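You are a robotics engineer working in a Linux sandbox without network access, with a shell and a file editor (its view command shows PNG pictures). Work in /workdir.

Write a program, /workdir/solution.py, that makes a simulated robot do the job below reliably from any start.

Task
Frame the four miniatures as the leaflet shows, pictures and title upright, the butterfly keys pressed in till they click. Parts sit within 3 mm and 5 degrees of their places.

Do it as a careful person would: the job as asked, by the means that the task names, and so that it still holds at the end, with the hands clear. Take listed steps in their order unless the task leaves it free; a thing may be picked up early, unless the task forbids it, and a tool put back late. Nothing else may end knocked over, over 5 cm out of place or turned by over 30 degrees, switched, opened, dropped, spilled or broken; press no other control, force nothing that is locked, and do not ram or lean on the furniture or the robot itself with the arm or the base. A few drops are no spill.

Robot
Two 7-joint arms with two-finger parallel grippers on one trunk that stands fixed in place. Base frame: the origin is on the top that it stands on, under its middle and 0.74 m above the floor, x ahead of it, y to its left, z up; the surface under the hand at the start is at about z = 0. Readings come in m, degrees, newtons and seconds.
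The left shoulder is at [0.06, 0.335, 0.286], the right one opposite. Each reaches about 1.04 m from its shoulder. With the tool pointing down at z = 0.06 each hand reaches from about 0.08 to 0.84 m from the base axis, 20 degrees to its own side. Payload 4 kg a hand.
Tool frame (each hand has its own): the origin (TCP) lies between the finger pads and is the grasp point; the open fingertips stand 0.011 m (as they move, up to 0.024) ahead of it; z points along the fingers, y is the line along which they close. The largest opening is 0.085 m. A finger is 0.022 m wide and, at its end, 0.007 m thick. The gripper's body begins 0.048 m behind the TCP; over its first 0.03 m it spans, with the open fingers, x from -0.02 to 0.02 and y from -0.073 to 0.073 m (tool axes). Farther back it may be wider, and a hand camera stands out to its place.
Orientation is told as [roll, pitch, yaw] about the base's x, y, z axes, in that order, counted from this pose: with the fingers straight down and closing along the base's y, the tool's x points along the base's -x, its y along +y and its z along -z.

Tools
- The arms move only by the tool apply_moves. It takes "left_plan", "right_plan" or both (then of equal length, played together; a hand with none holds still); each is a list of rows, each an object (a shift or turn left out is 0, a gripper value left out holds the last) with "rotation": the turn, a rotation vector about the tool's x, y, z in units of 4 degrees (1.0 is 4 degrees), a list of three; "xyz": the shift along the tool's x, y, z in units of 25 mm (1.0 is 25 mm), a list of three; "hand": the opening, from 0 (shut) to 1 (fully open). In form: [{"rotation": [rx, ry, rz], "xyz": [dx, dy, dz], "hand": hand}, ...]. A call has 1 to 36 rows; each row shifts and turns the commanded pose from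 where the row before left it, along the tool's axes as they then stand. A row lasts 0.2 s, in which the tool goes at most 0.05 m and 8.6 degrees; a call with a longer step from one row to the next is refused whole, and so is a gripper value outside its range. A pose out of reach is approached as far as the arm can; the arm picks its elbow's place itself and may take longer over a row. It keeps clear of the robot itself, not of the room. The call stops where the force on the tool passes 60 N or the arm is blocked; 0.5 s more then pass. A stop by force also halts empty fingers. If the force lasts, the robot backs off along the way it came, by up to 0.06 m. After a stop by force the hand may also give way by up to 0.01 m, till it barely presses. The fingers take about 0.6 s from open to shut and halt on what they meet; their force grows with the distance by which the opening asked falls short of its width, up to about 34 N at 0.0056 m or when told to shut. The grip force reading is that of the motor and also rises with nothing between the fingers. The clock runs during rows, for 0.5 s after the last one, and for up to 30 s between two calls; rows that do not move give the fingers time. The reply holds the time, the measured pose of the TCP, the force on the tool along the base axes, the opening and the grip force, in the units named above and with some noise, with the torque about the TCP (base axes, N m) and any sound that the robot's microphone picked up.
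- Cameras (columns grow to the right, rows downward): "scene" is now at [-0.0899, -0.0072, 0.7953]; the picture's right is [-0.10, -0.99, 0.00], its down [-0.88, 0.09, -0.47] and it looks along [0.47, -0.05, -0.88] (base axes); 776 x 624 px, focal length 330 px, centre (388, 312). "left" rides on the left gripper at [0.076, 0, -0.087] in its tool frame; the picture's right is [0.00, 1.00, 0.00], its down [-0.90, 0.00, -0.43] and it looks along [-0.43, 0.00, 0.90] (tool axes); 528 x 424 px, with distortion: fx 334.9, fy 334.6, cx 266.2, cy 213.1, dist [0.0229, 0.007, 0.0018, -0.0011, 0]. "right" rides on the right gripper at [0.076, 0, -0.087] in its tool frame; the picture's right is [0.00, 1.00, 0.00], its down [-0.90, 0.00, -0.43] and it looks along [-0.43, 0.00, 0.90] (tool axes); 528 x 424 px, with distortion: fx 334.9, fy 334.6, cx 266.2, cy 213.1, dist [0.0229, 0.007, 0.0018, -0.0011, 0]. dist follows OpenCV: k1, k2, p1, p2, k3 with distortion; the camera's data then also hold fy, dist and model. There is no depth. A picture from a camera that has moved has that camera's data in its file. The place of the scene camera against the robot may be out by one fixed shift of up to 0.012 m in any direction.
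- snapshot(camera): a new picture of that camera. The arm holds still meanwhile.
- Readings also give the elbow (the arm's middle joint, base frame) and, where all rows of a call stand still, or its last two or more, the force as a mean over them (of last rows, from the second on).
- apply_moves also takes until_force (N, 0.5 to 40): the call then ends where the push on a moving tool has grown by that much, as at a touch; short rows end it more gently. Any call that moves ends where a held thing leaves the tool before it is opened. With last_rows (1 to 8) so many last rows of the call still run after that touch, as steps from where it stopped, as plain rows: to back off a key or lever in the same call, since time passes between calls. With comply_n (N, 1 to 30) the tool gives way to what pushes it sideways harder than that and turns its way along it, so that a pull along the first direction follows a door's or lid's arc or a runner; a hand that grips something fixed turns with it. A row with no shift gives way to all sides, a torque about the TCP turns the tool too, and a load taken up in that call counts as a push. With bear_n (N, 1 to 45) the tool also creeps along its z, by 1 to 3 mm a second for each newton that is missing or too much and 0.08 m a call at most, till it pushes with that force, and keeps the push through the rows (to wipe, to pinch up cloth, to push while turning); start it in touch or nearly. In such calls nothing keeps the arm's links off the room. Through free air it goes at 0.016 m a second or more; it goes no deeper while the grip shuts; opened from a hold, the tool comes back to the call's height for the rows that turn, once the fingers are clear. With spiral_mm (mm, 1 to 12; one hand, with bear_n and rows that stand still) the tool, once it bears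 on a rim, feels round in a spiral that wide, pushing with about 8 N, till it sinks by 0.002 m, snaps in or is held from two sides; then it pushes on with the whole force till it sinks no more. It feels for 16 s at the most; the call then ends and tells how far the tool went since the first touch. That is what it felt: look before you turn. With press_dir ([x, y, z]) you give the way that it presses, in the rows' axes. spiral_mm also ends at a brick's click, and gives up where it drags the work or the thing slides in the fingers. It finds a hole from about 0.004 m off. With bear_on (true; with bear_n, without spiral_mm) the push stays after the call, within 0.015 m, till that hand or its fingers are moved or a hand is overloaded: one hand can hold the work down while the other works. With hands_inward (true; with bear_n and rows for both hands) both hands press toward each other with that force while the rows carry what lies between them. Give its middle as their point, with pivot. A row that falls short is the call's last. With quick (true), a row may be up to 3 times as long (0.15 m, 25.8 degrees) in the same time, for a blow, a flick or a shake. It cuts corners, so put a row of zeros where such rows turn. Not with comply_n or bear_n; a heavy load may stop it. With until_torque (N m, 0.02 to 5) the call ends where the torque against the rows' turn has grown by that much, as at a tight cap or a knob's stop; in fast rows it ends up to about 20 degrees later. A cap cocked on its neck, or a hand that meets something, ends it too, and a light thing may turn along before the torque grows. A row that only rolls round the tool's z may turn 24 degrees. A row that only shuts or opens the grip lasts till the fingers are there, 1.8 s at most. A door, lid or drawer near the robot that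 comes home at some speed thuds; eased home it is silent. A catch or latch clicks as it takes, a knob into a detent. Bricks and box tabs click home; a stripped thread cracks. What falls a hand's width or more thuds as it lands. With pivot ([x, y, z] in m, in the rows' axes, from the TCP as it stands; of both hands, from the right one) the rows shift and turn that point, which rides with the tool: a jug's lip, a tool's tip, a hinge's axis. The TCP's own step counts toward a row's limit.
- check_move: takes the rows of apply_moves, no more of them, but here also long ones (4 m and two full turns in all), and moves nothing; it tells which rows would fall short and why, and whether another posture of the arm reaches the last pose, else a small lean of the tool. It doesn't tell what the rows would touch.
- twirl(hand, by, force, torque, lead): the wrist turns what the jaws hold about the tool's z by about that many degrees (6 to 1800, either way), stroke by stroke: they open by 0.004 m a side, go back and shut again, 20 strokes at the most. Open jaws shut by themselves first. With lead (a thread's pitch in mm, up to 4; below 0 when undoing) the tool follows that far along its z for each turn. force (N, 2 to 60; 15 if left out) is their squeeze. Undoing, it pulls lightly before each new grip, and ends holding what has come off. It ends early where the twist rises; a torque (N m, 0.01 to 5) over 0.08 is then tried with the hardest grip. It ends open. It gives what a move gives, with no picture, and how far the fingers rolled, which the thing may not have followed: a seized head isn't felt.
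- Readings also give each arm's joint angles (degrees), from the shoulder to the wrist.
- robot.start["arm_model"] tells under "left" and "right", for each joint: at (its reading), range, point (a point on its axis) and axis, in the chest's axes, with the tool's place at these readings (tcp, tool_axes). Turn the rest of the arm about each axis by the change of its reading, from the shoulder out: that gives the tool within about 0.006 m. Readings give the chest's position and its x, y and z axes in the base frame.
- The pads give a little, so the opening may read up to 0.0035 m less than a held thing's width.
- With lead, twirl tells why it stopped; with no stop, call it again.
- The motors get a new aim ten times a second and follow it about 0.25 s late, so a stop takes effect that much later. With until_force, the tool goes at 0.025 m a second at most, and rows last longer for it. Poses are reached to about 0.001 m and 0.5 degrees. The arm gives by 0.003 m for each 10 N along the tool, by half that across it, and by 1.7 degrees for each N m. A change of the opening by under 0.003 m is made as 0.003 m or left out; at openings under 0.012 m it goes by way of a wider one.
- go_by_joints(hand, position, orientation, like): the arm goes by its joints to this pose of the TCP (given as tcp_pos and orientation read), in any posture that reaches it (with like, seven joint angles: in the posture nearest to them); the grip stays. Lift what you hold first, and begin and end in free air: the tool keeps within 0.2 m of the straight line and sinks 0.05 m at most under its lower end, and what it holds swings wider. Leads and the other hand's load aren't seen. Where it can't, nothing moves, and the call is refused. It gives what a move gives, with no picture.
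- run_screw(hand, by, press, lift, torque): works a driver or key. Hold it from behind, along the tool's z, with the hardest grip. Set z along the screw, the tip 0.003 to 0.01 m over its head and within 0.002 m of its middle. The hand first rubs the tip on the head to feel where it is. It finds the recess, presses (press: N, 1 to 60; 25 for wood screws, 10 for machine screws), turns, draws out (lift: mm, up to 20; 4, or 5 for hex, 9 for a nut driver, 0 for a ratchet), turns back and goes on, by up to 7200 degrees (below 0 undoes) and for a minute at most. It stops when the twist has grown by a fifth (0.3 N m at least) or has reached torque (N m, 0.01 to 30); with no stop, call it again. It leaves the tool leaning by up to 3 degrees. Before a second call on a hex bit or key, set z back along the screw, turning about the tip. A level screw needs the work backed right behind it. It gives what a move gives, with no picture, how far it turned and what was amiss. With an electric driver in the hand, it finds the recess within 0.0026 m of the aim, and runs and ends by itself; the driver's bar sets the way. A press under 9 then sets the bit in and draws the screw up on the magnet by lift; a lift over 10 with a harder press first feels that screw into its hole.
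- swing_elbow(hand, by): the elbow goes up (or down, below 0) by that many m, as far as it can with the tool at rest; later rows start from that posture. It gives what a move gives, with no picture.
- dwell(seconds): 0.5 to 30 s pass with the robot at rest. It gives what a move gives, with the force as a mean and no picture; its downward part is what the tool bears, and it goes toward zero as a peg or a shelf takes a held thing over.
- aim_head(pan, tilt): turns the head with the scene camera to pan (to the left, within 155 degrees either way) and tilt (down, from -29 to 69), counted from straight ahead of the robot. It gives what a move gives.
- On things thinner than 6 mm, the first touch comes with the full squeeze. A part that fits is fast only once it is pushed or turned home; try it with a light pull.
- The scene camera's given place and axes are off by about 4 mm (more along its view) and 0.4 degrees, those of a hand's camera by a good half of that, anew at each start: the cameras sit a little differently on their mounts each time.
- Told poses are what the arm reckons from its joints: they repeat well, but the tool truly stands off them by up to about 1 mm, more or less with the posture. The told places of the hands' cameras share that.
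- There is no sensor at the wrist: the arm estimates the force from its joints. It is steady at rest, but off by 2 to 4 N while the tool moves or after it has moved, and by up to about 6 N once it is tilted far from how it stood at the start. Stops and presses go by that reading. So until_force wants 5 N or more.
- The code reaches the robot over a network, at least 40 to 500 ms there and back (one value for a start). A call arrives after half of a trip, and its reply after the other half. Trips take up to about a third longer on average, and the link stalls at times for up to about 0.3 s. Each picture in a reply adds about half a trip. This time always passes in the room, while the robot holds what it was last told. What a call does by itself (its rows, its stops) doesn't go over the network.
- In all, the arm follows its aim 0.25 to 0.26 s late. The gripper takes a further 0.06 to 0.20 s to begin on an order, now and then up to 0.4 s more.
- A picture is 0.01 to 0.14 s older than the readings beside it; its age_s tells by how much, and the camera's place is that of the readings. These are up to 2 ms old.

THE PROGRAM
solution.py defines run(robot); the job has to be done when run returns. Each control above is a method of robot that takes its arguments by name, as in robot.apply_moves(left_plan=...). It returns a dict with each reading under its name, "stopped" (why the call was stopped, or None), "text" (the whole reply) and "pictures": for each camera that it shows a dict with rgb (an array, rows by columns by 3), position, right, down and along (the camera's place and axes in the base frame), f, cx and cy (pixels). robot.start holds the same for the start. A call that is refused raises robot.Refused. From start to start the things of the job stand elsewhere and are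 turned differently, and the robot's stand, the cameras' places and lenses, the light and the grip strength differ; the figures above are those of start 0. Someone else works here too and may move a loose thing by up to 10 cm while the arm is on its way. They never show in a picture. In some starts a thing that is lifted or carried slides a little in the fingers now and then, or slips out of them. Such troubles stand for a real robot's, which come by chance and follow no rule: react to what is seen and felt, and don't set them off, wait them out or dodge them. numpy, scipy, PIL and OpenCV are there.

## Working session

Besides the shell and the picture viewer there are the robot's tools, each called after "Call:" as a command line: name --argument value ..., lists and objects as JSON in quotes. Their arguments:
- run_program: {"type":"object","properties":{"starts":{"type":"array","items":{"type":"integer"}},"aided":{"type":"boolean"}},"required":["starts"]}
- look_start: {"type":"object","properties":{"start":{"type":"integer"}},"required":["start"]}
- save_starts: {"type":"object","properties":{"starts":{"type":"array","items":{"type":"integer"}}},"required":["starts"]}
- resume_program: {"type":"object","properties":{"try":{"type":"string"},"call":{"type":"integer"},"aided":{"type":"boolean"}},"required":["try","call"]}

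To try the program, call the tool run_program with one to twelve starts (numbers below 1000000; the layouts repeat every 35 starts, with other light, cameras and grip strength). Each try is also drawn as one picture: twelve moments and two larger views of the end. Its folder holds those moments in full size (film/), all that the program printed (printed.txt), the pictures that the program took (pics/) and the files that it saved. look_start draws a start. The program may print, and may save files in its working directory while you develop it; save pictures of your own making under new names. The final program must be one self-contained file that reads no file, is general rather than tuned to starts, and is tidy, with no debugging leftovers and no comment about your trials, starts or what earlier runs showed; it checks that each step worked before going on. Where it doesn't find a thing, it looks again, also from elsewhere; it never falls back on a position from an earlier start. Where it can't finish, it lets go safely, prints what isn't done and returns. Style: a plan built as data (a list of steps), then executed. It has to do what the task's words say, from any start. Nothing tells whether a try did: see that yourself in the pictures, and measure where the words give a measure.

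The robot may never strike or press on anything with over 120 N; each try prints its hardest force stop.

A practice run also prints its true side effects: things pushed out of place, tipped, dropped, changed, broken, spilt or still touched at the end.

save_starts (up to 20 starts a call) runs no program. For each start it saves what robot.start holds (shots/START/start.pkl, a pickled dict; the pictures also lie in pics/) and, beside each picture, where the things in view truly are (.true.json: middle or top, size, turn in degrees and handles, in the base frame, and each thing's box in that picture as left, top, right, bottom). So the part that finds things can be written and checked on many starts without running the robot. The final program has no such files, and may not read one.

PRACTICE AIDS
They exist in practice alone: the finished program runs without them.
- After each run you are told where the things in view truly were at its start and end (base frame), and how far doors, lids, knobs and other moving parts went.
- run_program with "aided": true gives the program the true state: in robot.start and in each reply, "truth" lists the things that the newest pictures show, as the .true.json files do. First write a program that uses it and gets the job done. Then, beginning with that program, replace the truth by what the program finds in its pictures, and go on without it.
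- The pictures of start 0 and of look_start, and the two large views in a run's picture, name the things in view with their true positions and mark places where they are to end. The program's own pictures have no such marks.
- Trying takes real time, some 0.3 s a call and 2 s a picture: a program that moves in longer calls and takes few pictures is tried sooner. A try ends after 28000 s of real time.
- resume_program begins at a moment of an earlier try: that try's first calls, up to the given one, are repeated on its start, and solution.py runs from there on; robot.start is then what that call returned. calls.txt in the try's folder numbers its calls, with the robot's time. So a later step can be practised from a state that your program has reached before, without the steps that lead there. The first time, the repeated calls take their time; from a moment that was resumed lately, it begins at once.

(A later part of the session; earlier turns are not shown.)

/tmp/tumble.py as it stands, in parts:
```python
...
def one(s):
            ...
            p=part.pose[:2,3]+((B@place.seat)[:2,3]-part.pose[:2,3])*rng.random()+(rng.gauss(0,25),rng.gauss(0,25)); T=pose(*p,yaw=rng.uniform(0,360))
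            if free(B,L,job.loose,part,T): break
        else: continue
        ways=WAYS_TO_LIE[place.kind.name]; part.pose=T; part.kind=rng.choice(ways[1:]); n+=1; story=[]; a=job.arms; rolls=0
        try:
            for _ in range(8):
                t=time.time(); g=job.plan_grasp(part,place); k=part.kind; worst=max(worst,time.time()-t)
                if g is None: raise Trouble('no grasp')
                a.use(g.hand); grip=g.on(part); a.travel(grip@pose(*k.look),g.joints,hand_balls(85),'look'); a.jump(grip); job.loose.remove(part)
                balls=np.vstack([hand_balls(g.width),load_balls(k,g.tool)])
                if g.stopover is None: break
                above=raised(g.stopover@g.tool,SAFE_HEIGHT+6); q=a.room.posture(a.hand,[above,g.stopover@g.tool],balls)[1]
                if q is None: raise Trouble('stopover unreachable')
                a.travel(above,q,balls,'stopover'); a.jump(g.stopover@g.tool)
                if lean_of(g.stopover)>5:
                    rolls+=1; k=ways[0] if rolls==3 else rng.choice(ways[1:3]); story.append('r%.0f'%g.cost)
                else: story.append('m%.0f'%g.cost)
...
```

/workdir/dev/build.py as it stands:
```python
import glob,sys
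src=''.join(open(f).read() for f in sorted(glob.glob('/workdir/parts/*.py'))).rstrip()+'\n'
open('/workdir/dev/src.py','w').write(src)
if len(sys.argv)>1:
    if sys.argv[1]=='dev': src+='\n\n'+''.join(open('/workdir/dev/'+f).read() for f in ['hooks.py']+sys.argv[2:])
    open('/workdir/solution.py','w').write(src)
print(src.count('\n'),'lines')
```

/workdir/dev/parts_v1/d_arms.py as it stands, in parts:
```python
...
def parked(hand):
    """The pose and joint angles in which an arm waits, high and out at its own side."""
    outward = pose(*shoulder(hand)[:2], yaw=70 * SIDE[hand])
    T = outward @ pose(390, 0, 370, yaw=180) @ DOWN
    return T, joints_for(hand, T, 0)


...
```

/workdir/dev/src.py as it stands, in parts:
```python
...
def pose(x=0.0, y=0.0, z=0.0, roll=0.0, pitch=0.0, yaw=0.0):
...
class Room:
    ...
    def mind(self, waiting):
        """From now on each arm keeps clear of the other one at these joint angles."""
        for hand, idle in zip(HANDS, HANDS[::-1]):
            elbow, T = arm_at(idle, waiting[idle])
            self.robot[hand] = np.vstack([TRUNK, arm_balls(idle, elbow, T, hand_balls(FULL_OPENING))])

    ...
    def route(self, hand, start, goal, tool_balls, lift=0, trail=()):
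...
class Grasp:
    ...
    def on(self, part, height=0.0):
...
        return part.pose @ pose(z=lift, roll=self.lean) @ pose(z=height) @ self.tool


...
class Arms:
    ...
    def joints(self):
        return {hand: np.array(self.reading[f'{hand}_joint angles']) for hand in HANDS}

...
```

```bash
cd /workdir; cat parts/d_arms.py parts/f_motion.py
```

```text
# ---------------------------------------------------------------- the arms

HANDS = ('left', 'right')
SIDE = {'left': 1, 'right': -1}
JOINT_SIGNS = {'left': np.array([-1, 1, 1, 1, 1, 1, 1]), 'right': np.array([1, 1, -1, 1, -1, 1, -1])}
UPPER_ARM, FOREARM, WRIST_TO_TCP = 420.8, 314.4, 309.5
JOINT_LOW = np.array([-165, 5, -165, 13, -165, 8, -165])
JOINT_HIGH = np.array([165, 120, 165, 141, 165, 112, 165])
SWIVELS = (20, 0, 40, -20, 60, -40)
# Stops tried beside a blocked way: how far above it, and which share of the way towards the frame.
DETOURS = ((8, 0), (60, 0), (8, 0.4), (140, 0), (60, 0.7), (240, 0), (140, 0.7), (330, 0.3), (200, 0.4), (200, 1))
DOWN = pose(pitch=180)
FULL_OPENING = 85.0
SAFE_HEIGHT = 54.0


def shoulder(hand):
    return np.array([60.0, 330.0 * SIDE[hand], 286.0])


def fingertip(opening):
    """How far the fingertips stand ahead of the TCP."""
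    return float(np.interp(opening, (0, 14, 32, 42, 56, 68, 85), (23.6, 24.1, 23.1, 22.0, 19.6, 16.5, 10.7)))


def finger_solids(opening):
    """The corners of both fingers' pads, backings and links in the tool's frame."""
    tip, inner = fingertip(opening), opening / 2
    blocks = ((11, 0, 7, tip - 38, tip), (8, 7, 13, tip - 38, tip - 4),
              (15, 0, 25, -60, tip - 32), (20, 8, 75, -65, tip - 50))
    return [box((-reach, reach), (side * (inner + near), side * (inner + far)), (back, front))
            for side in (1, -1) for reach, near, far, back, front in blocks]


def bend(turn, lean):
    return pose(pitch=lean, yaw=turn)[:3, :3]


def arm_at(hand, joints):
    """The elbow's place and the tool's pose at these joint angles."""
    a = joints * JOINT_SIGNS[hand]
    upper = bend(a[0], a[1])
    fore = upper @ bend(a[2], a[3])
    elbow = shoulder(hand) + UPPER_ARM * upper[:, 2]
    T = np.eye(4)
    T[:3, :3] = fore @ bend(a[4], a[5]) @ bend(a[6] + 180, 0)
    T[:3, 3] = elbow + FOREARM * fore[:, 2] + WRIST_TO_TCP * T[:3, 2]
    return elbow, T


def joints_for(hand, T, swivel):
    """The joint angles for a tool pose with the elbow swung outward by `swivel`, or None."""
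    reach = T[:3, 3] - WRIST_TO_TCP * T[:3, 2] - shoulder(hand)
    length = np.linalg.norm(reach)
    if not 200 < length < UPPER_ARM + FOREARM:
        return None
    axis = reach / length
    up = np.array([0, 0, 1]) - axis * axis[2]
    up /= np.linalg.norm(up)
    outward = SIDE[hand] * np.array([-axis[1], axis[0], 0]) / np.hypot(axis[0], axis[1])
    ahead = (UPPER_ARM ** 2 - FOREARM ** 2 + length ** 2) / (2 * length)
    swing = math.radians(swivel)
    elbow = axis * ahead + math.sqrt(UPPER_ARM ** 2 - ahead ** 2) * (up * math.cos(swing) + outward * math.sin(swing))
    angles, axes = [], np.eye(3)
    for link in (elbow, reach - elbow, T[:3, 2]):
        x, y, z = axes.T @ link
        angles += [math.degrees(math.atan2(y, x)), math.degrees(math.atan2(math.hypot(x, y), z))]
        axes = axes @ bend(*angles[-2:])
    x, y, _ = axes.T @ -T[:3, 0]
    joints = np.array(angles + [math.degrees(math.atan2(y, x))]) * JOINT_SIGNS[hand]
    return joints if np.all((joints >= JOINT_LOW) & (joints <= JOINT_HIGH)) else None


def balls_between(a, b, radius):
    count = max(2, math.ceil(math.dist(a, b) / radius) + 1)
    return np.column_stack([np.linspace(a, b, count), np.full(count, radius)])


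def moved_balls(T, balls):
    return np.column_stack([carry(T, balls[:, :3]), balls[:, 3]])


def lowest(T, balls):
    return (moved_balls(T, balls) @ (0, 0, 1, -1)).min()


def hand_balls(opening):
    """Balls (x, y, z, radius) in the tool's frame that cover the hand, its camera and the wrist."""
    tip, inner = fingertip(opening), opening / 2
    halves = [(0, inner + 5, tip - 10, 12), (0, inner + 9, tip - 34, 17),
              (0, 42 + inner / 5, -52, 23), (42, 22, -152, 30)]
    return np.array([(x, side * y, z, radius) for x, y, z, radius in halves for side in (1, -1)]
                    + [(0, 0, -65, 30), (0, 0, -105, 42), (76, 0, -98, 28), (45, 0, -120, 25)]
                    + [(0, 0, z, 47) for z in (-155, -205, -255, -305)])


def arm_balls(hand, elbow, T, tool_balls):
    """Balls round the tool, then round the forearm and the outer part of the upper arm."""
    wrist = T[:3, 3] - WRIST_TO_TCP * T[:3, 2]
    return np.vstack([moved_balls(T, tool_balls), balls_between(wrist, elbow, 50),
                      balls_between(elbow, (elbow + 2 * shoulder(hand)) / 3, 52)])


MAST_FOOT = box((-60, 55), (-35, 35), (0, 125))
# The camera mast, then the arms' fixed lower ends.
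TRUNK = np.vstack([balls_between((0, 0, 10), (0, 0, 70), 50), balls_between((-85, 0, 105), (48, 0, 105), 28),
                   balls_between((-10, 0, 115), (-100, 0, 770), 34), [(-95, 0, 800, 70)]]
                  + [balls for x, y, z in map(shoulder, HANDS)
                     for balls in (balls_between((x, y, 10), (x, y, 220), 50), [(x, y, z, 68)])])


def outside(*beyond):
    """The distance from a solid, given how far beyond each of its faces a point lies."""
    return np.linalg.norm(np.maximum(beyond, 0), axis=0)


class Room:
    """What an arm has to keep clear of while the other one waits."""

    def __init__(self, board, leaflet):
        self.board, self.leaflet = board, leaflet
        self.robot = dict.fromkeys(HANDS, TRUNK)
        self.parked = {hand: self.parking(hand) for hand in HANDS}

    @property
    def bench(self):
        return raised(self.board, -BOARD.height)

    def mind(self, waiting):
        """From now on each arm keeps clear of the other one at these joint angles."""
        for hand, idle in zip(HANDS, HANDS[::-1]):
            elbow, T = arm_at(idle, waiting[idle])
            self.robot[hand] = np.vstack([TRUNK, arm_balls(idle, elbow, T, hand_balls(FULL_OPENING))])

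    def parking(self, hand):
        """The pose and joint angles in which an arm waits: high, and as far out at its own side as there is room."""
        roomy = hand_balls(FULL_OPENING) + (0, 0, 0, 20)
        for outward in range(70, -21, -10):
            T = pose(*shoulder(hand)[:2], yaw=outward * SIDE[hand]) @ pose(390, 0, 370, yaw=180) @ DOWN
            if self.clearance(hand, joints_for(hand, T, 0), roomy) > 15:
                break
        return T, joints_for(hand, T, 0)

    def clearance(self, hand, joints, tool_balls, shift=0.0):
        elbow, T = arm_at(hand, joints)
        T[:3, 3] += shift
        balls = arm_balls(hand, elbow, T, tool_balls)
        centres, fixed = balls[:, :3], self.robot[hand]
        gaps = [(np.linalg.norm(centres[:, None] - fixed[:, :3], axis=2) - fixed[:, 3]).min(axis=1)]
        # Towards the shoulder the upper arm bulges, and there it is low enough to meet the leaflet.
        bulge = np.interp(np.linalg.norm(centres - shoulder(hand), axis=1), (140, 280), (42, 0))
        x, y, z = carry(inv(self.leaflet), centres).T
        gaps.append(outside(abs(x) - 210, 0.47 * z - 0.88 * (y + 12), z - 265) - bulge)
        x, y, z = carry(inv(self.board), centres).T
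        # What stands at the bench's ends and in its back corners, the wall behind it and the pinboard on that.
        gaps += [outside(670 - abs(x), z - 270), outside(530 - abs(x), 270 - y, z - 220),
                 outside(440 - y), outside(420 - y, 390 - z)]
        return (np.min(gaps, axis=0) - balls[:, 3]).min()

    def posture(self, hand, poses, tool_balls):
        """The cost and the joint angles at the first pose of the best way to reach all these poses."""
        best = (math.inf, None)
        for rank, swivel in enumerate(SWIVELS):
            cost, found = 0.5 * rank, []
            for T in poses:
                joints = joints_for(hand, T, swivel) if cost < best[0] else None
                gap = -1 if joints is None else self.clearance(hand, joints, tool_balls)
                if gap < 2:
                    break
                slack = np.minimum(joints - JOINT_LOW, JOINT_HIGH - joints) / (25, 8, 25, 12, 25, 10, 25)
                cost += 4 * max(0, 1 - gap / 25) + 1.5 * np.maximum(0, 1 - slack).sum()
                found.append(joints)
            if len(found) == len(poses) and cost < best[0]:
                best = (cost, found[0])
        return best

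    def passable(self, hand, start, goal, tool_balls):
        """Whether the arm can turn its joints evenly from one (pose, joints) to another."""
        (A, from_joints), (B, to_joints) = start, goal
        error = A[:3, 3] - arm_at(hand, from_joints)[1][:3, 3]
        floor = min(SAFE_HEIGHT, lowest(A, tool_balls) - 3, lowest(B, tool_balls) - 3)
        room = min(12, *(self.clearance(hand, q, tool_balls, e) - 3 for q, e in ((from_joints, error), (to_joints, 0))))
        for share in np.linspace(0, 1, 4 + int(abs(to_joints - from_joints).max() / 8))[1:-1]:
            joints, shift = from_joints + (to_joints - from_joints) * share, error * (1 - share)
            T = pose(*shift) @ arm_at(hand, joints)[1]
            if (lowest(T, tool_balls) < floor or T[2, 3] < min(A[2, 3], B[2, 3]) - 30
                    or math.dist(T[:3, 3], A[:3, 3] + (B[:3, 3] - A[:3, 3]) * share) > 140
                    or self.clearance(hand, joints, tool_balls, shift) < room):
                return False
        return True

    def detours(self, hand, start, goal, tool_balls, lift):
        """Yields free stops (pose, joints) above and beside the direct way."""
        for share, (rise, pull) in itertools.product((0.5, 0.25, 0.75, 0, 1), DETOURS):
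            direct = start[1] + (goal[1] - start[1]) * share
            T = arm_at(hand, direct)[1]
            T[2, 3] = between(start[0], goal[0], share)[2, 3] + rise + lift
            T[:2, 3] += (self.board[:2, 3] - T[:2, 3]) * pull
            options = [joints for joints in (joints_for(hand, T, swivel) for swivel in SWIVELS) if joints is not None]
            for joints in sorted(options, key=lambda joints: abs(joints - direct).sum()):
                if self.clearance(hand, joints, tool_balls) > 15:
                    yield T, joints
                    break

    def route(self, hand, start, goal, tool_balls, lift=0, trail=()):
        """The stops (pose, joints) on a short free way to the goal, or None.

        `lift` asks for a detour that high; the way may also lead back over the stops in `trail`."""
        if not lift and self.passable(hand, start, goal, tool_balls):
            return [goal]
        trail = [(T, joints) for T, joints in trail
                 if lowest(T, tool_balls) > SAFE_HEIGHT and self.clearance(hand, joints, tool_balls) > 5]
        stops, free = [start, goal, *self.detours(hand, start, goal, tool_balls, lift), *trail], set()
        angles = np.array([joints for _, joints in stops])
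        lengths = np.linalg.norm(angles[:, None] - angles, axis=2) + 60
        blocked = (0, 1)
        while blocked:
            lengths[blocked] = np.inf
            before, way = dijkstra(lengths, indices=0, return_predecessors=True)[1], [1]
            while way[0] > 0:
                way.insert(0, before[way[0]])
            if way[0] < 0:
                return None
            legs = list(zip(way, way[1:]))
            blocked = next(((a, b) for a, b in legs
                            if (a, b) not in free and not self.passable(hand, stops[a], stops[b], tool_balls)), None)
            free.update(legs[:legs.index(blocked)] if blocked else ())
        return [stops[index] for index in way[1:]]


# ---------------------------------------------------------------- moving

class Trouble(Exception):
    """A step went wrong; it may be tried again."""


def tool_in(reading, hand):
    return pose(*(1000 * np.array(reading[f'{hand}_tcp_pos'])), *reading[f'{hand}_orientation']) @ DOWN


class Arms:
    """The robot's controls in mm and poses.  One hand works while the other is parked."""

    def __init__(self, robot):
        self.robot, self.reading = robot, robot.start
        self.camera = {hand: inv(tool_in(robot.start, hand)) @ told_pose(robot.start['pictures'][hand])
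                       for hand in HANDS}
        self.room = None
        self.hand = None    # the one at work
        self.aim = None     # its commanded pose, from which rows count
        self.trail = []     # the stops (pose, joints) on its way since it was parked
        self.load = None    # (kind, the tool's pose in the part's frame) of what it holds
        self.width = None   # of what it holds
        self.fallen = []    # where the part that last slipped out of the fingers may be
        self.heard = ''

    @property
    def tool(self):
        return tool_in(self.reading, self.hand)

    @property
    def opening(self):
        return 1000 * self.reading[f'{self.hand}_grip_width']

    @property
    def joints(self):
        return {hand: np.array(self.reading[f'{hand}_joint angles']) for hand in HANDS}

    @property
    def balls(self):
        return np.vstack([hand_balls(self.opening)] + ([load_balls(*self.load)] if self.load else []))

    def look(self):
        view = View(self.robot.snapshot(camera=self.hand)['pictures'][self.hand], self.tool @ self.camera[self.hand])
        for corners in finger_solids(self.opening):
            view.hide(carry(self.tool, corners))
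        view.hide(carry(self.room.leaflet, LEAFLET))
        return view

    def note(self, reply):
        """Takes in a reply; tells whether the call was stopped."""
        before, self.reading = self.tool, reply
        if reply['stopped']:
            self.aim = self.tool
        self.heard += str(reply.get('heard', ''))
        if self.load and (self.opening < self.width - 4 or 'left the tool' in str(reply['stopped'])):
            kind, self.load, self.aim = self.load[0], None, self.tool
            way = math.dist(before[:2, 3], self.tool[:2, 3]) + 1
            self.fallen = [Part(kind, between(self.tool, before, min(back / way, 1)), lost=True)
                           for back in np.arange(50, way + 100, 120)]
            raise Trouble(f'the {kind.name} slipped out of the fingers')
        if 'leant on' in reply['text']:
            self.aim = self.tool
            raise Trouble('the arm touched something')
        return bool(reply['stopped'])

    def play(self, rows, **options):
        return self.note(self.robot.apply_moves(**{f'{self.hand}_plan': rows}, **options))

    def move(self, *poses, stride=30.0, opening=None, again=True, **options):
        """Goes straight through these poses; tells whether it was stopped on the way."""
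        rows, path = [], [self.aim]
        for goal in poses:
            distance, angle = apart(path[-1], goal)
            for left in range(max(1, math.ceil(distance / stride), math.ceil(angle / 6)), 0, -1):
                now, then = path[-1], between(path[-1], goal, 1 / left)
                rows.append({'xyz': ((inv(now) @ then)[:3, 3] / 25).tolist(),
                             'rotation': (turn_between(now, then) / 4).tolist()})
                path.append(then)
        if opening is not None:
            rows[0]['hand'] = min(1.0, opening / FULL_OPENING)
        for first in range(0, len(rows), 36):
            stopped = self.play(rows[first:first + 36], **options)
            fell_short = 'out of reach' in self.reading['text']
            if stopped:
                if 'as much as was asked' in self.reading['stopped'] and not fell_short:
                    self.aim = nearest_on(path[first:first + 37], self.tool[:3, 3])
                return True
            if fell_short:
                self.aim = self.tool
                if again:
                    return self.move(poses[-1], stride=stride / 2, again=False, **options)
                if apart(self.tool, poses[-1])[0] > 2:
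                    raise Trouble('the arm cannot get there')
                return False
        self.aim = path[-1]
        return False

    def feel(self, *poses, force=8.0):
        """Goes slowly through these poses; tells whether it met something."""
        return self.move(*poses, stride=3.0, until_force=force)

    def bear(self, force, **options):
        """Presses straight down with this force."""
        self.play([{'xyz': [0, 0, 0]}] * 3, bear_n=force, press_dir=(-self.tool[2, :3]).tolist(), **options)
        self.aim = self.tool

    def set_fingers(self, opening):
        self.play([{'hand': float(np.clip(opening / FULL_OPENING, 0, 1))}, {'xyz': [0, 0, 0]}])

    def rise(self, height=SAFE_HEIGHT + 6):
        """Lifts the hand straight up till it and its load are this far above the bench."""
        missing = height - lowest(self.tool, self.balls)
        if missing > 3:
            self.move(raised(self.aim, min(missing, 12)), raised(self.aim, missing), stride=15)

    def travel(self, goal, joints=None):
        """Takes the working hand through free air to a pose."""
        if joints is None:
            joints = self.room.posture(self.hand, [goal], self.balls)[1]
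        if joints is None:
            raise Trouble('a pose is out of reach')
        self.rise()
        for lift in (0, 30, 120, 240):
            start, trail = (self.tool, self.joints[self.hand]), [self.room.parked[self.hand], *self.trail[-8:]]
            stops = self.room.route(self.hand, start, (goal, joints), self.balls, lift, trail if lift else ())
            try:
                for T, like in stops or ():
                    orientation = Rotation.from_matrix((T @ DOWN)[:3, :3]).as_euler('xyz', degrees=True)
                    if self.note(self.robot.go_by_joints(hand=self.hand, position=(T[:3, 3] / 1000).tolist(),
                                                         orientation=orientation.tolist(), like=like.tolist())):
                        raise Trouble('the arm was stopped on its way')
                    self.aim = T
                    self.trail.append((T, like))
            except self.robot.Refused:
                continue
            if stops:
                return
        raise Trouble('there is no free way for the arm')

    def easiest(self, options, balls):
        """Of several (hand, poses, cost), the hand, poses and first joint angles that take the least effort."""
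        best = (math.inf, None)
        for hand, poses, cost in options:
            cost += 3 * (hand != self.hand)
            effort, joints = self.room.posture(hand, poses, balls) if cost < best[0] else (0, None)
            if joints is not None:
                cost += effort + abs(joints - self.joints[hand]).max() / 60
                best = min(best, (cost, (hand, poses, joints)), key=lambda choice: choice[0])
        if best[1] is None:
            raise Trouble('neither hand can get there')
        return best[1]

    def survey_from(self, point, height):
        """Two pictures of a point's surroundings, taken side by side by the hand that gets there best."""
        aims = [(tilt, pose(*point, yaw=yaw) @ pose(pitch=tilt) @ pose(z=height) @ DOWN)
                for tilt in (10, 25, -10, 40) for yaw in range(0, 360, 45)]
        hand, (first, second), joints = self.easiest([(hand, [T @ pose(y=-25), T @ pose(y=25)], abs(tilt - 10) / 8)
                                                      for tilt, T in aims for hand in HANDS], hand_balls(FULL_OPENING))
        self.use(hand)
        self.open_wide()
        self.travel(first, joints)
        views = [self.look()]
        self.move(second)
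        return views + [self.look()]

    def open_wide(self):
        if self.opening < FULL_OPENING - 5:
            self.rise()
            self.set_fingers(FULL_OPENING)

    def park(self):
        if self.hand:
            self.travel(*self.room.parked[self.hand])
        self.hand, self.trail = None, []

    def use(self, hand):
        if hand != self.hand:
            self.park()
            self.hand = hand
            self.aim = self.tool
```

```bash
cd /workdir; cat parts/e_kinds.py dev/fuzz.py
```

```text
# ---------------------------------------------------------------- parts and how to hold them

@dataclass(frozen=True, eq=False)
class Kind:
    name: str
    shape: Prism
    colour: str
    spins: dict             # turns of the hand about the part in which it can be gripped, with their costs
    tips: tuple             # heights of the fingertips above the part's underside, best first
    offsets: tuple          # places along the part at which it can be gripped, best first
    max_tilt: float
    period: int             # the turn after which its outline repeats
    look: tuple             # shift and turn of the tool, in its own axes, from the grip to the look
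    hover: tuple            # from the seat to where it is measured: backward, inward, up
    entry: float            # height above the seat at which it first meets the frame
    stop: float = 0.0       # height above the seat at which it is let go
    turns: tuple = (0,)     # turns in which it may sit
    tumbled: bool = False   # it has to be rolled over before it can be fitted
    roll: float = 70.0      # set down rolled this far, it tips onto its next face


MINIATURES = {colour: Kind(f'{colour} miniature', MINIATURE, colour, spins={0: 0, 90: 0, 180: 0, 270: 0},
                           tips=(5, 7.5), offsets=(0, 9, -9), max_tilt=20, period=90,
                           look=(0, 0, -95), hover=(0, 0, 55), entry=3)
              for colour in ('green', 'yellow', 'red', 'blue')}
MOULDINGS = Kind('moulding', MOULDING, 'dark wood', spins={0: 0, 180: 0},
                 tips=(8, 13), offsets=(10, 25, 45, -15), max_tilt=40, period=360,
                 look=(15, 0, -130), hover=(15, 50, 48), entry=10)
KEYS = Kind('butterfly key', KEY, 'pale wood', spins={90: 0, 270: 0, 0: 14, 180: 14},
            tips=(6, 7.5), offsets=(0,), max_tilt=20, period=180,
            look=(0, 0, -80), hover=(25, 0, 30), entry=9.5, stop=4, turns=(0, 180))
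TITLE = Kind('title plate', PLATE, 'brass', spins={0: 0, 180: 0, 90: 18, 270: 18},
             tips=(2.5,), offsets=(0, 14, -14), max_tilt=20, period=180,
             look=(0, 0, -80), hover=(35, 30, 28), entry=9)
TUMBLED_KEYS = [replace(KEYS, shape=shape, tips=(2.5, 7.5, 10.5), max_tilt=40, turns=(0,), tumbled=True)
                for shape in (KEY_UPSIDE_DOWN, KEY_ON_SIDE, KEY_ON_END)]
TUMBLED_TITLES = [replace(TITLE, shape=shape, spins={90: 0, 270: 0}, tips=tips, max_tilt=40, tumbled=True)
                  for shape, tips in ((PLATE, (1.5,)), (PLATE_ON_SIDE, (2.5, 7)))]
TUMBLED_MOULDINGS = [replace(MOULDINGS, shape=shape, tips=(17,), offsets=(0,), max_tilt=20, period=180,
                             look=(0, 95, -135, 35), tumbled=True, roll=48)
                     for shape in (MOULDING_ON_SHORT_SIDE, MOULDING_ON_LONG_SIDE)]
WAYS_TO_LIE = {kind.name: [kind] + ways for kind, ways in
               ((KEYS, TUMBLED_KEYS), (TITLE, TUMBLED_TITLES), (MOULDINGS, TUMBLED_MOULDINGS))}
# How each kind is sought from high above: the steps in place and turn, and the least score.
SURVEY = ([(MOULDINGS, 3, 4, 0.68)] + [(kind, 3, 10, 0.62) for kind in MINIATURES.values()]
          + [(TITLE, 2, 8, 0.7), (KEYS, 2, 30, 0.9)])
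TILT_COST = {0: 0, 10: 2, 20: 4, -10: 5, 30: 6, -20: 9, 40: 10}


@dataclass(eq=False)
class Part:
    """What is believed about a loose part."""
    kind: Kind
    pose: np.ndarray
    pinned: bool = None     # None until a moulding has been seen from near
    lost: bool = False      # it may lie somewhere near this pose, in any way
    sure: bool = False      # the face on which it lies has been seen from very near

    @property
    def askew(self):
        return self.pose[2, 3] > 1 or lean_of(self.pose) > 1


@dataclass
class Grasp:
    tool: np.ndarray        # the tool's pose in the part's frame
    width: float            # of the part between the fingers
    opening: float          # of the fingers as they come down
    cost: float
    lean: float = 0.0       # of the hand about the part's length; the shutting fingers tip the part as far
    hand: str = None
    turn: int = 0           # of the part in its seat
    joints: np.ndarray = None       # at the look before the grip
    stopover: np.ndarray = None     # where the part is laid down, if it cannot go straight to its seat

    def on(self, part, height=0.0):
        """The tool's pose this high over the grip on a part."""
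        lift = (self.opening / 2 + 7) * abs(math.sin(math.radians(self.lean)))
        return part.pose @ pose(z=lift, roll=self.lean) @ pose(z=height) @ self.tool


def rolled(kind, T):
    """A part that lies at T, rolled about its length so that it stands on an edge."""
    middle = pose(z=kind.shape.height / 2)
    R = T @ middle @ pose(roll=kind.roll) @ inv(middle)
    return raised(R, -carry(R, kind.shape.corners)[:, 2].min())


def grip_pose(width, spin, tilt, offset, tip):
    """The tool's pose in a part's frame, with the lowest corner of the fingers at height `tip`."""
    height = tip + 11 * abs(math.sin(math.radians(tilt)))
    return pose(yaw=spin) @ pose(-offset, 0, height, pitch=tilt) @ DOWN @ pose(z=-fingertip(width))


def hand_overlap(T, width, opening, obstacles):
    """How deep the hand at pose T reaches into the bench or the (prism, pose) obstacles."""
    tip, outer = fingertip(width), opening / 2
    points = carry(T, np.vstack([box((-11, 0, 11), (-outer - 7, -width / 2 - 1, width / 2 + 1, outer + 7), [tip]),
                                 box((-8, 8), (-outer - 13, outer + 13), [tip - 4]),
                                 box((-11, 11), (-outer - 7, outer + 7), (tip - 12, tip - 24)),
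                                 box((-15, 15), (-outer - 22, outer + 22), [tip - 36]),
                                 box((-20, 20), (-50, 0, 50), [-48]), box([95], (-20, 20), [-80])]))
    worst = max(0.0, 1 - points[:, 2].min())
    for prism, place in obstacles:
        if math.dist(place[:2, 3], T[:2, 3]) < prism.radius + 130:
            local = carry(inv(place), points)
            local = local[local[:, 2] < prism.height + 1]
            worst = np.minimum(prism.depth(local) + 1.5, prism.height + 1 - local[:, 2]).max(initial=worst)
    return worst


def load_balls(kind, tool):
    """Balls in the tool's frame round a held part."""
    radius = kind.shape.height / 2
    ends = max(0, kind.shape.half[0] - radius)
    return moved_balls(inv(tool), balls_between((-ends, 0, radius), (ends, 0, radius), radius))


def seating_poses(kind, seat, tool):
    """The tool's poses where the camera sees both the held part and its seat, at the seat, and at the look after."""
    backward, inward, up = kind.hover
    T = seat @ tool
    ahead = T[:3, 0] * (1, 1, 0)
    hover = pose(*(-backward * ahead / np.linalg.norm(ahead) + inward * seat[:3, 1] + (0, 0, up))) @ T
    return [hover, T, raised(T, SAFE_HEIGHT) if kind.tumbled else T @ pose(*kind.look)]


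def grips(part, obstacles, failed, anyhow):
    """The ways to grip a part, cheapest first; with `anyhow` also those that only serve to move it on the bench."""
    kind, options = part.kind, []
    offsets = kind.offsets + (-45,) * anyhow
    leans = (0, 18, -18) if anyhow and kind is MOULDINGS else (0,)
    for spin, tilt, lean, (rank, offset) in itertools.product(kind.spins, TILT_COST, leans, enumerate(offsets)):
        length, width = 2 * np.roll(kind.shape.half, spin // 90)
        tips = kind.tips if abs(tilt) <= kind.max_tilt and not lean else (2.5,) * anyhow
        if tips and abs(offset) < length / 2:
            variants = []
            for (place, tip), (narrow, gap) in itertools.product(enumerate(tips), enumerate((13, 7))):
                cost = kind.spins[spin] + TILT_COST[tilt] + abs(lean) + 2 * rank + 1.5 * place + narrow
                tool, opening = grip_pose(width, spin, tilt, offset, tip), min(width + gap, FULL_OPENING)
                grasp = Grasp(tool, width, opening, cost, lean)
                overlap = hand_overlap(grasp.on(part), width, opening, obstacles)
                repeats = sum(np.less(apart(grasp.on(part), T), (6, 8)).all() for T in failed)
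                variants.append(replace(grasp, cost=cost + 8 * repeats + (12 + 3 * overlap) * (overlap > 0)))
            options.append(min(variants, key=lambda grasp: grasp.cost))
    return sorted(options, key=lambda grasp: grasp.cost)


def choose_grasp(room, part, options, seat, joints_now, busy):
    """The cheapest of these grips with which one hand can take the part and put it at `seat`, or None."""
    kind, best = part.kind, None
    for grasp, hand in itertools.product(options, HANDS):
        cost = grasp.cost + 2 * (hand != busy)
        tilt, roll = np.degrees(np.arcsin((seat @ grasp.tool)[2, :2]))
        if best and cost >= best.cost or not -31 < tilt < 51 or abs(roll) > 5 and kind not in TUMBLED_MOULDINGS:
            continue
        grip, balls = grasp.on(part), hand_balls(grasp.opening)
        pick, at_pick = room.posture(hand, [grip @ pose(*kind.look), grip, raised(grip, SAFE_HEIGHT)], balls)
        for turn in kind.turns if at_pick is not None else ():
            goal = seat @ pose(yaw=turn)
            place, at_place = room.posture(hand, seating_poses(kind, goal, grasp.tool), balls)
            if at_place is not None:
                travel = abs(at_pick - joints_now[hand]).max() + abs(at_place - at_pick).max()
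                total = cost + pick + place + travel / 100
                if not best or total < best.cost:
                    best = replace(grasp, cost=total, hand=hand, turn=turn, joints=at_pick)
    return best


"""Planner only: walks through the whole job on the true layouts, with one part moved."""
import sys; sys.path.insert(0,'/workdir/dev')
from util import *
import random
FIXED={9:((345,-70,-90),(-3,306,-6)),11:((345,-270,-90),(-24,315,2)),24:((345,-270,-90),(18,312,-6))}
def layout(s):
    T=truth(s); b=[t for t in T if 'frame back' in t['name']]; l=[t for t in T if 'leaflet' in t['name']]
    if b:
        B=pose(b[0]['centre'][0]*1000,b[0]['centre'][1]*1000,15,yaw=b[0]['yaw']); L=pose(l[0]['centre'][0]*1000,l[0]['centre'][1]*1000,yaw=l[0]['yaw'])@pose(0,-84)
    else:
        (x,y,a),(u,v,w)=FIXED[s]; B=pose(x,y,15,yaw=a); L=raised(B,-15)@pose(u,v,yaw=w)@pose(0,-84)
    parts=[Part(kind_of(t),tpose(t)@np.eye(4),pinned=('pinned' in t['name']) if 'mould' in t['name'] else None) for t in T if kind_of(t)]
    for p in parts: p.pose[2,3]=0
    if s==20: parts.append(Part(KEYS,pose(167,-402,yaw=-2)))
    return B,L,parts
class FakeArms:
    def __init__(s,room):
        s.room=room; s.joints={h:room.parked[h][1] for h in HANDS}; s.at={h:room.parked[h][0] for h in HANDS}; s.hand=None; room.mind(s.joints); s.log=[]
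    def use(s,h):
        if h!=s.hand and s.hand: s.travel(*s.room.parked[s.hand],hand_balls(85),'park')
        s.hand=h
    def jump(s,T):
        qs=[q for q in (joints_for(s.hand,T,w) for w in range(-60,81,5)) if q is not None]
        if not qs: raise Trouble('straight move out of reach')
        s.joints[s.hand]=min(qs,key=lambda q:abs(q-s.joints[s.hand]).sum()); s.at[s.hand]=T
    def travel(s,goal,joints,balls,what):
        if joints is None: joints=s.room.posture(s.hand,[goal],balls)[1]
        if joints is None: raise Trouble('out of reach: '+what)
        T=s.at[s.hand]; miss=SAFE_HEIGHT+6-(moved_balls(T,balls)@(0,0,1,-1)).min()
        if miss>3: s.jump(raised(T,miss))
        t=time.time(); r=s.room.route(s.hand,(s.at[s.hand],s.joints[s.hand]),(goal,joints),balls); s.log.append((len(r or []),time.time()-t))
        if not r:
            s.bad=(s.hand,s.at[s.hand],s.joints[s.hand],goal,joints,balls); raise Trouble('no way: '+what)
        s.at[s.hand],s.joints[s.hand]=goal,joints
def make(B,L,parts):
    job=Job.__new__(Job); job.arms=FakeArms(Room(B,L)); job.filled=[]; job.failed=[]; job.struck_off=[]; job.loose=list(parts); return job
def do(job,place,part=None,notes=None):
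    a=job.arms
    for _ in range(4):
        part=part or job.select(place); g=job.plan_grasp(part,place); k=part.kind
        if g is None: raise Trouble('no grasp')
        a.use(g.hand); grip=part.pose@g.tool
        a.travel(grip@pose(*k.look),g.joints,hand_balls(85),'look'); a.jump(grip); job.loose.remove(part)
        balls=np.vstack([hand_balls(g.width),load_balls(k,g.tool)])
        if notes is not None and (g.stopover is not None or g.cost>25): notes.append(f'{place.name}:{g.hand[0]}{g.cost:.0f}'+'*'*(g.stopover is not None))
        if g.stopover is None: break
        above=raised(g.stopover@g.tool,SAFE_HEIGHT+6); q=a.room.posture(a.hand,[above,g.stopover@g.tool],balls)[1]
        if q is None: raise Trouble('stopover unreachable')
        a.travel(above,q,balls,'stopover'); a.jump(g.stopover@g.tool); part=Part(k,g.stopover,part.pinned); job.loose.append(part)
    else: raise Trouble('endless stopovers')
    seat=a.room.board@place.seat@pose(yaw=g.turn); poses=seating_poses(k,seat,g.tool); hover=poses[0]
    a.travel(hover,a.room.posture(a.hand,poses,hand_balls(g.opening))[1],balls,'hover'); a.jump(seat@g.tool); a.jump(seat@g.tool@pose(*k.look))
    job.filled.append(place)
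def free(B,L,parts,part,T):
    rim=carry(T,part.kind.shape.points); b=carry(inv(B),rim)
    if b[:,1].max()>430 or b[:,1].min()<-400: return False
    obs=[(JIG_BASE,raised(B,-15)),(Prism(rectangle(420,193),1,50),L@pose(0,84)),(Prism(rectangle(100,220),1,50),B@pose(-555,20)),(Prism(rectangle(150,210),1,50),B@pose(555,10))]+[(p.kind.shape,p.pose) for p in parts if p is not part]
    if any(o.depth(carry(inv(P),rim)).max()>-3 for o,P in obs): return False
    if any(part.kind.shape.depth(carry(inv(T),carry(P,o.points))).max()>-3 for o,P in obs[4:]): return False
    return all(np.linalg.norm(rim[:,:2]-c,axis=1).min()>60 for c in((0,0),(60,330),(60,-330)))
if __name__=='__main__':
    mode=sys.argv[1]; starts=[int(x) for x in sys.argv[2:]] or range(32)
    for s in starts:
        B,L,parts=layout(s); t=time.time()
        if mode=='whole':
            job=make(B,L,parts); notes=[]
            for place in PLACES:
                if not job.candidates(place): job.filled.append(place); continue
                try: do(job,place,notes=notes)
                except Trouble as e: notes.append(f'!!{place.name}: {e}'); job.filled.append(place)
            lg=np.array(job.arms.log); print(s,'legs',np.bincount(lg[:,0].astype(int)),'route %.1fs'%lg[:,1].max(),'%.0fs'%(time.time()-t),notes,flush=True)
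        else:
            rng=random.Random(s); n=0; bad=[]
            for i in range(len(parts)):
                for rep in range(3):
                    B,L,parts=layout(s); part=parts[i]
                    for _ in range(30):
                        r,a=rng.uniform(50,100),rng.uniform(0,360); T=pose(r*math.cos(math.radians(a)),r*math.sin(math.radians(a)))@part.pose@pose(yaw=rng.uniform(-40,40))
                        if free(B,L,parts,part,T): break
                    else: continue
                    part.pose=T; place=rng.choice([p for p in PLACES if p.kind is part.kind and part.pinned in(None,p.pinned)])
                    job=make(B,L,parts); job.filled=PLACES[:PLACES.index(place)]; n+=1
                    for f in job.filled:
                        c=[p for p in job.candidates(f) if p is not part]
                        if c: job.loose.remove(c[0])
                    try: do(job,place,part)
                    except Trouble as e: bad.append((part.kind.name,vec(T)[[0,1,5]].round().tolist(),'board',vec(inv(B)@T)[[0,1]].round().tolist(),str(e)))
            print(s,n,'%.0fs'%(time.time()-t),bad,flush=True)
```

```bash
cd /workdir; python3 - <<'E'
import re
s=open('dev/fuzz.py').read()
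s=s.replace("s.hand=None; room.mind(s.joints); s.log=[]","s.hand=None; room.mind(s.joints); s.log=[]; s.trail=[]")
s=s.replace("        s.hand=h\n","        if h!=s.hand: s.trail=[]\n        s.hand=h\n")
s=s.replace("t=time.time(); r=s.room.route(s.hand,(s.at[s.hand],s.joints[s.hand]),(goal,joints),balls); s.log.append((len(r or []),time.time()-t))",
"""t=time.time()
        for lift in (0,30,120,240):
            r=s.room.route(s.hand,(s.at[s.hand],s.joints[s.hand]),(goal,joints),balls,lift,[s.room.parked[s.hand],*s.trail[-8:]] if lift else ())
            if r: break
        s.log.append((len(r or []),time.time()-t)); s.trail+=r or []""")
s=s.replace("grip=part.pose@g.tool","grip=g.on(part)")
open('dev/fuzz.py','w').write(s)
E
python3 dev/build.py; time python3 /tmp/tumble.py
```

```text
1785 lines
0 6 3.0 [([29.0, -160.0, -180.0], ['r18', 'm25', 'r19', 'm17', 'r18'])]
1 6 2.2 [('!!', 'bottom left key', 12.4, [-119.0, -140.0, 6.0], ['r21'], 'no way: stopover'), ('!!', 'top right key', 12.4, [-78.0, -232.0, 149.0], ['m15'], 'no way: stopover'), ([61.0, -164.0, 171.0], ['r18', 'm18', 'r18', 'm17', 'r18'])]
2 6 2.6 [('!!', 'bottom left key', 22, [-125.0, -155.0, -71.0], [], 'stopover unreachable')]
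3 6 0.8 []
4 6 0.7 [('!!', 'bottom right key', 13, [-90.0, -150.0, 152.0], [], 'no way: stopover')]
5 6 0.2 []
6 6 2.0 [('!!', 'bottom right key', 13, [-93.0, -164.0, 42.0], ['r20'], 'no way: stopover'), ('!!', 'bottom right key', 12.4, [-51.0, -244.0, 125.0], ['m17'], 'no way: stopover'), ('!!', 'bottom right key', 13, [-75.0, -180.0, -10.0], ['r20'], 'no way: stopover')]
7 6 2.0 [('!!', 'bottom right key', 12.4, [-75.0, -246.0, 145.0], ['m19'], 'no way: stopover'), ('!!', 'bottom left key', 12.4, [-74.0, -208.0, 29.0], ['r20'], 'no way: stopover')]
8 6 2.3 [('!!', 'bottom right key', 13, [82.0, -174.0, -117.0], ['m8'], 'no way: stopover')]
9 6 3.5 [('!!', 'top left key', 13, [-40.0, -149.0, 56.0], [], 'no way: stopover')]
10 6 1.7 [([-389.0, -75.0, 154.0], ['m9', 'r20', 'm9', 'r20', 'm9', 'r20'])]
11 6 0.2 [('!!', 'bottom right key', 13, [-126.0, -188.0, -36.0], ['r24', 'r21'], 'no way: stopover')]
12 6 2.3 [([-187.0, -132.0, 30.0], ['r22', 'm13', 'r24', 'm12', 'r24'])]
13 6 0.9 [('!!', 'top right key', 13, [-63.0, -163.0, 154.0], [], 'no way: stopover'), ([214.0, 49.0, 136.0], ['m8', 'r17', 'r16', 'r16', 'm9'])]
14 6 2.0 [([160.0, -121.0, 124.0], ['m8', 'r18', 'm6', 'r18', 'm6', 'r18']), ('!!', 'top right key', 13, [-67.0, -150.0, 156.0], [], 'no way: stopover'), ('!!', 'top left key', 12.4, [-6.0, -160.0, -36.0], ['m12'], 'no way: stopover')]
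15 6 5.9 [('!!', 'bottom right key', 13, [-2.0, -195.0, 82.0], [], 'no way: stopover'), ([-195.0, -83.0, 136.0], ['m8', 'r22', 'm9', 'r22', 'm9', 'r22']), ([-115.0, -144.0, 47.0], ['r29', 'm31', 'r23', 'm14', 'r24'])]
16 6 2.3 [([40.0, -205.0, -128.0], ['r18', 'm9', 'r16', 'm9', 'r16'])]
17 6 0.4 []
18 6 1.0 [('!!', 'title plate', 18, [66.0, -179.0, 162.0], [], 'no way: stopover'), ([121.0, -175.0, -98.0], ['m15', 'r19', 'r19', 'm11', 'r19'])]
19 6 0.2 []
20 6 0.6 []
21 6 0.6 []
22 6 4.2 [([-75.0, -148.0, 9.0], ['m15', 'r22', 'm28', 'r22', 'm28', 'r22']), ([-157.0, -95.0, 143.0], ['m24', 'r22', 'm28', 'r22', 'm28', 'r22'])]
23 6 0.2 [('!!', 'top right key', 12.4, [-55.0, -183.0, 74.0], ['r26'], 'no way: stopover')]
24 6 12.3 [('!!', 'bottom left key', 13, [-165.0, -149.0, 63.0], ['r23', 'r21'], 'no way: stopover'), ([-28.0, -204.0, -99.0], ['m27', 'r18', 'm18', 'r22', 'r19'])]
25 6 2.2 []
26 6 0.6 [('!!', 'bottom right key', 12.4, [-43.0, -159.0, 32.0], ['m8'], 'no way: stopover')]
27 6 0.4 [('!!', 'top right key', 13, [-132.0, -154.0, -110.0], [], 'no way: stopover')]
28 6 0.7 []
29 6 2.0 [([43.0, -162.0, 33.0], ['r19', 'm18', 'r18', 'm17', 'r18']), ('!!', 'title plate', 18, [32.0, -159.0, -173.0], [], 'no way: stopover')]
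30 6 0.9 []
31 6 0.3 [('!!', 'bottom right key', 13, [73.0, -155.0, 112.0], [], 'no way: stopover')]
real	2m34.841s
user	5m3.835s
sys	0m0.219s
```

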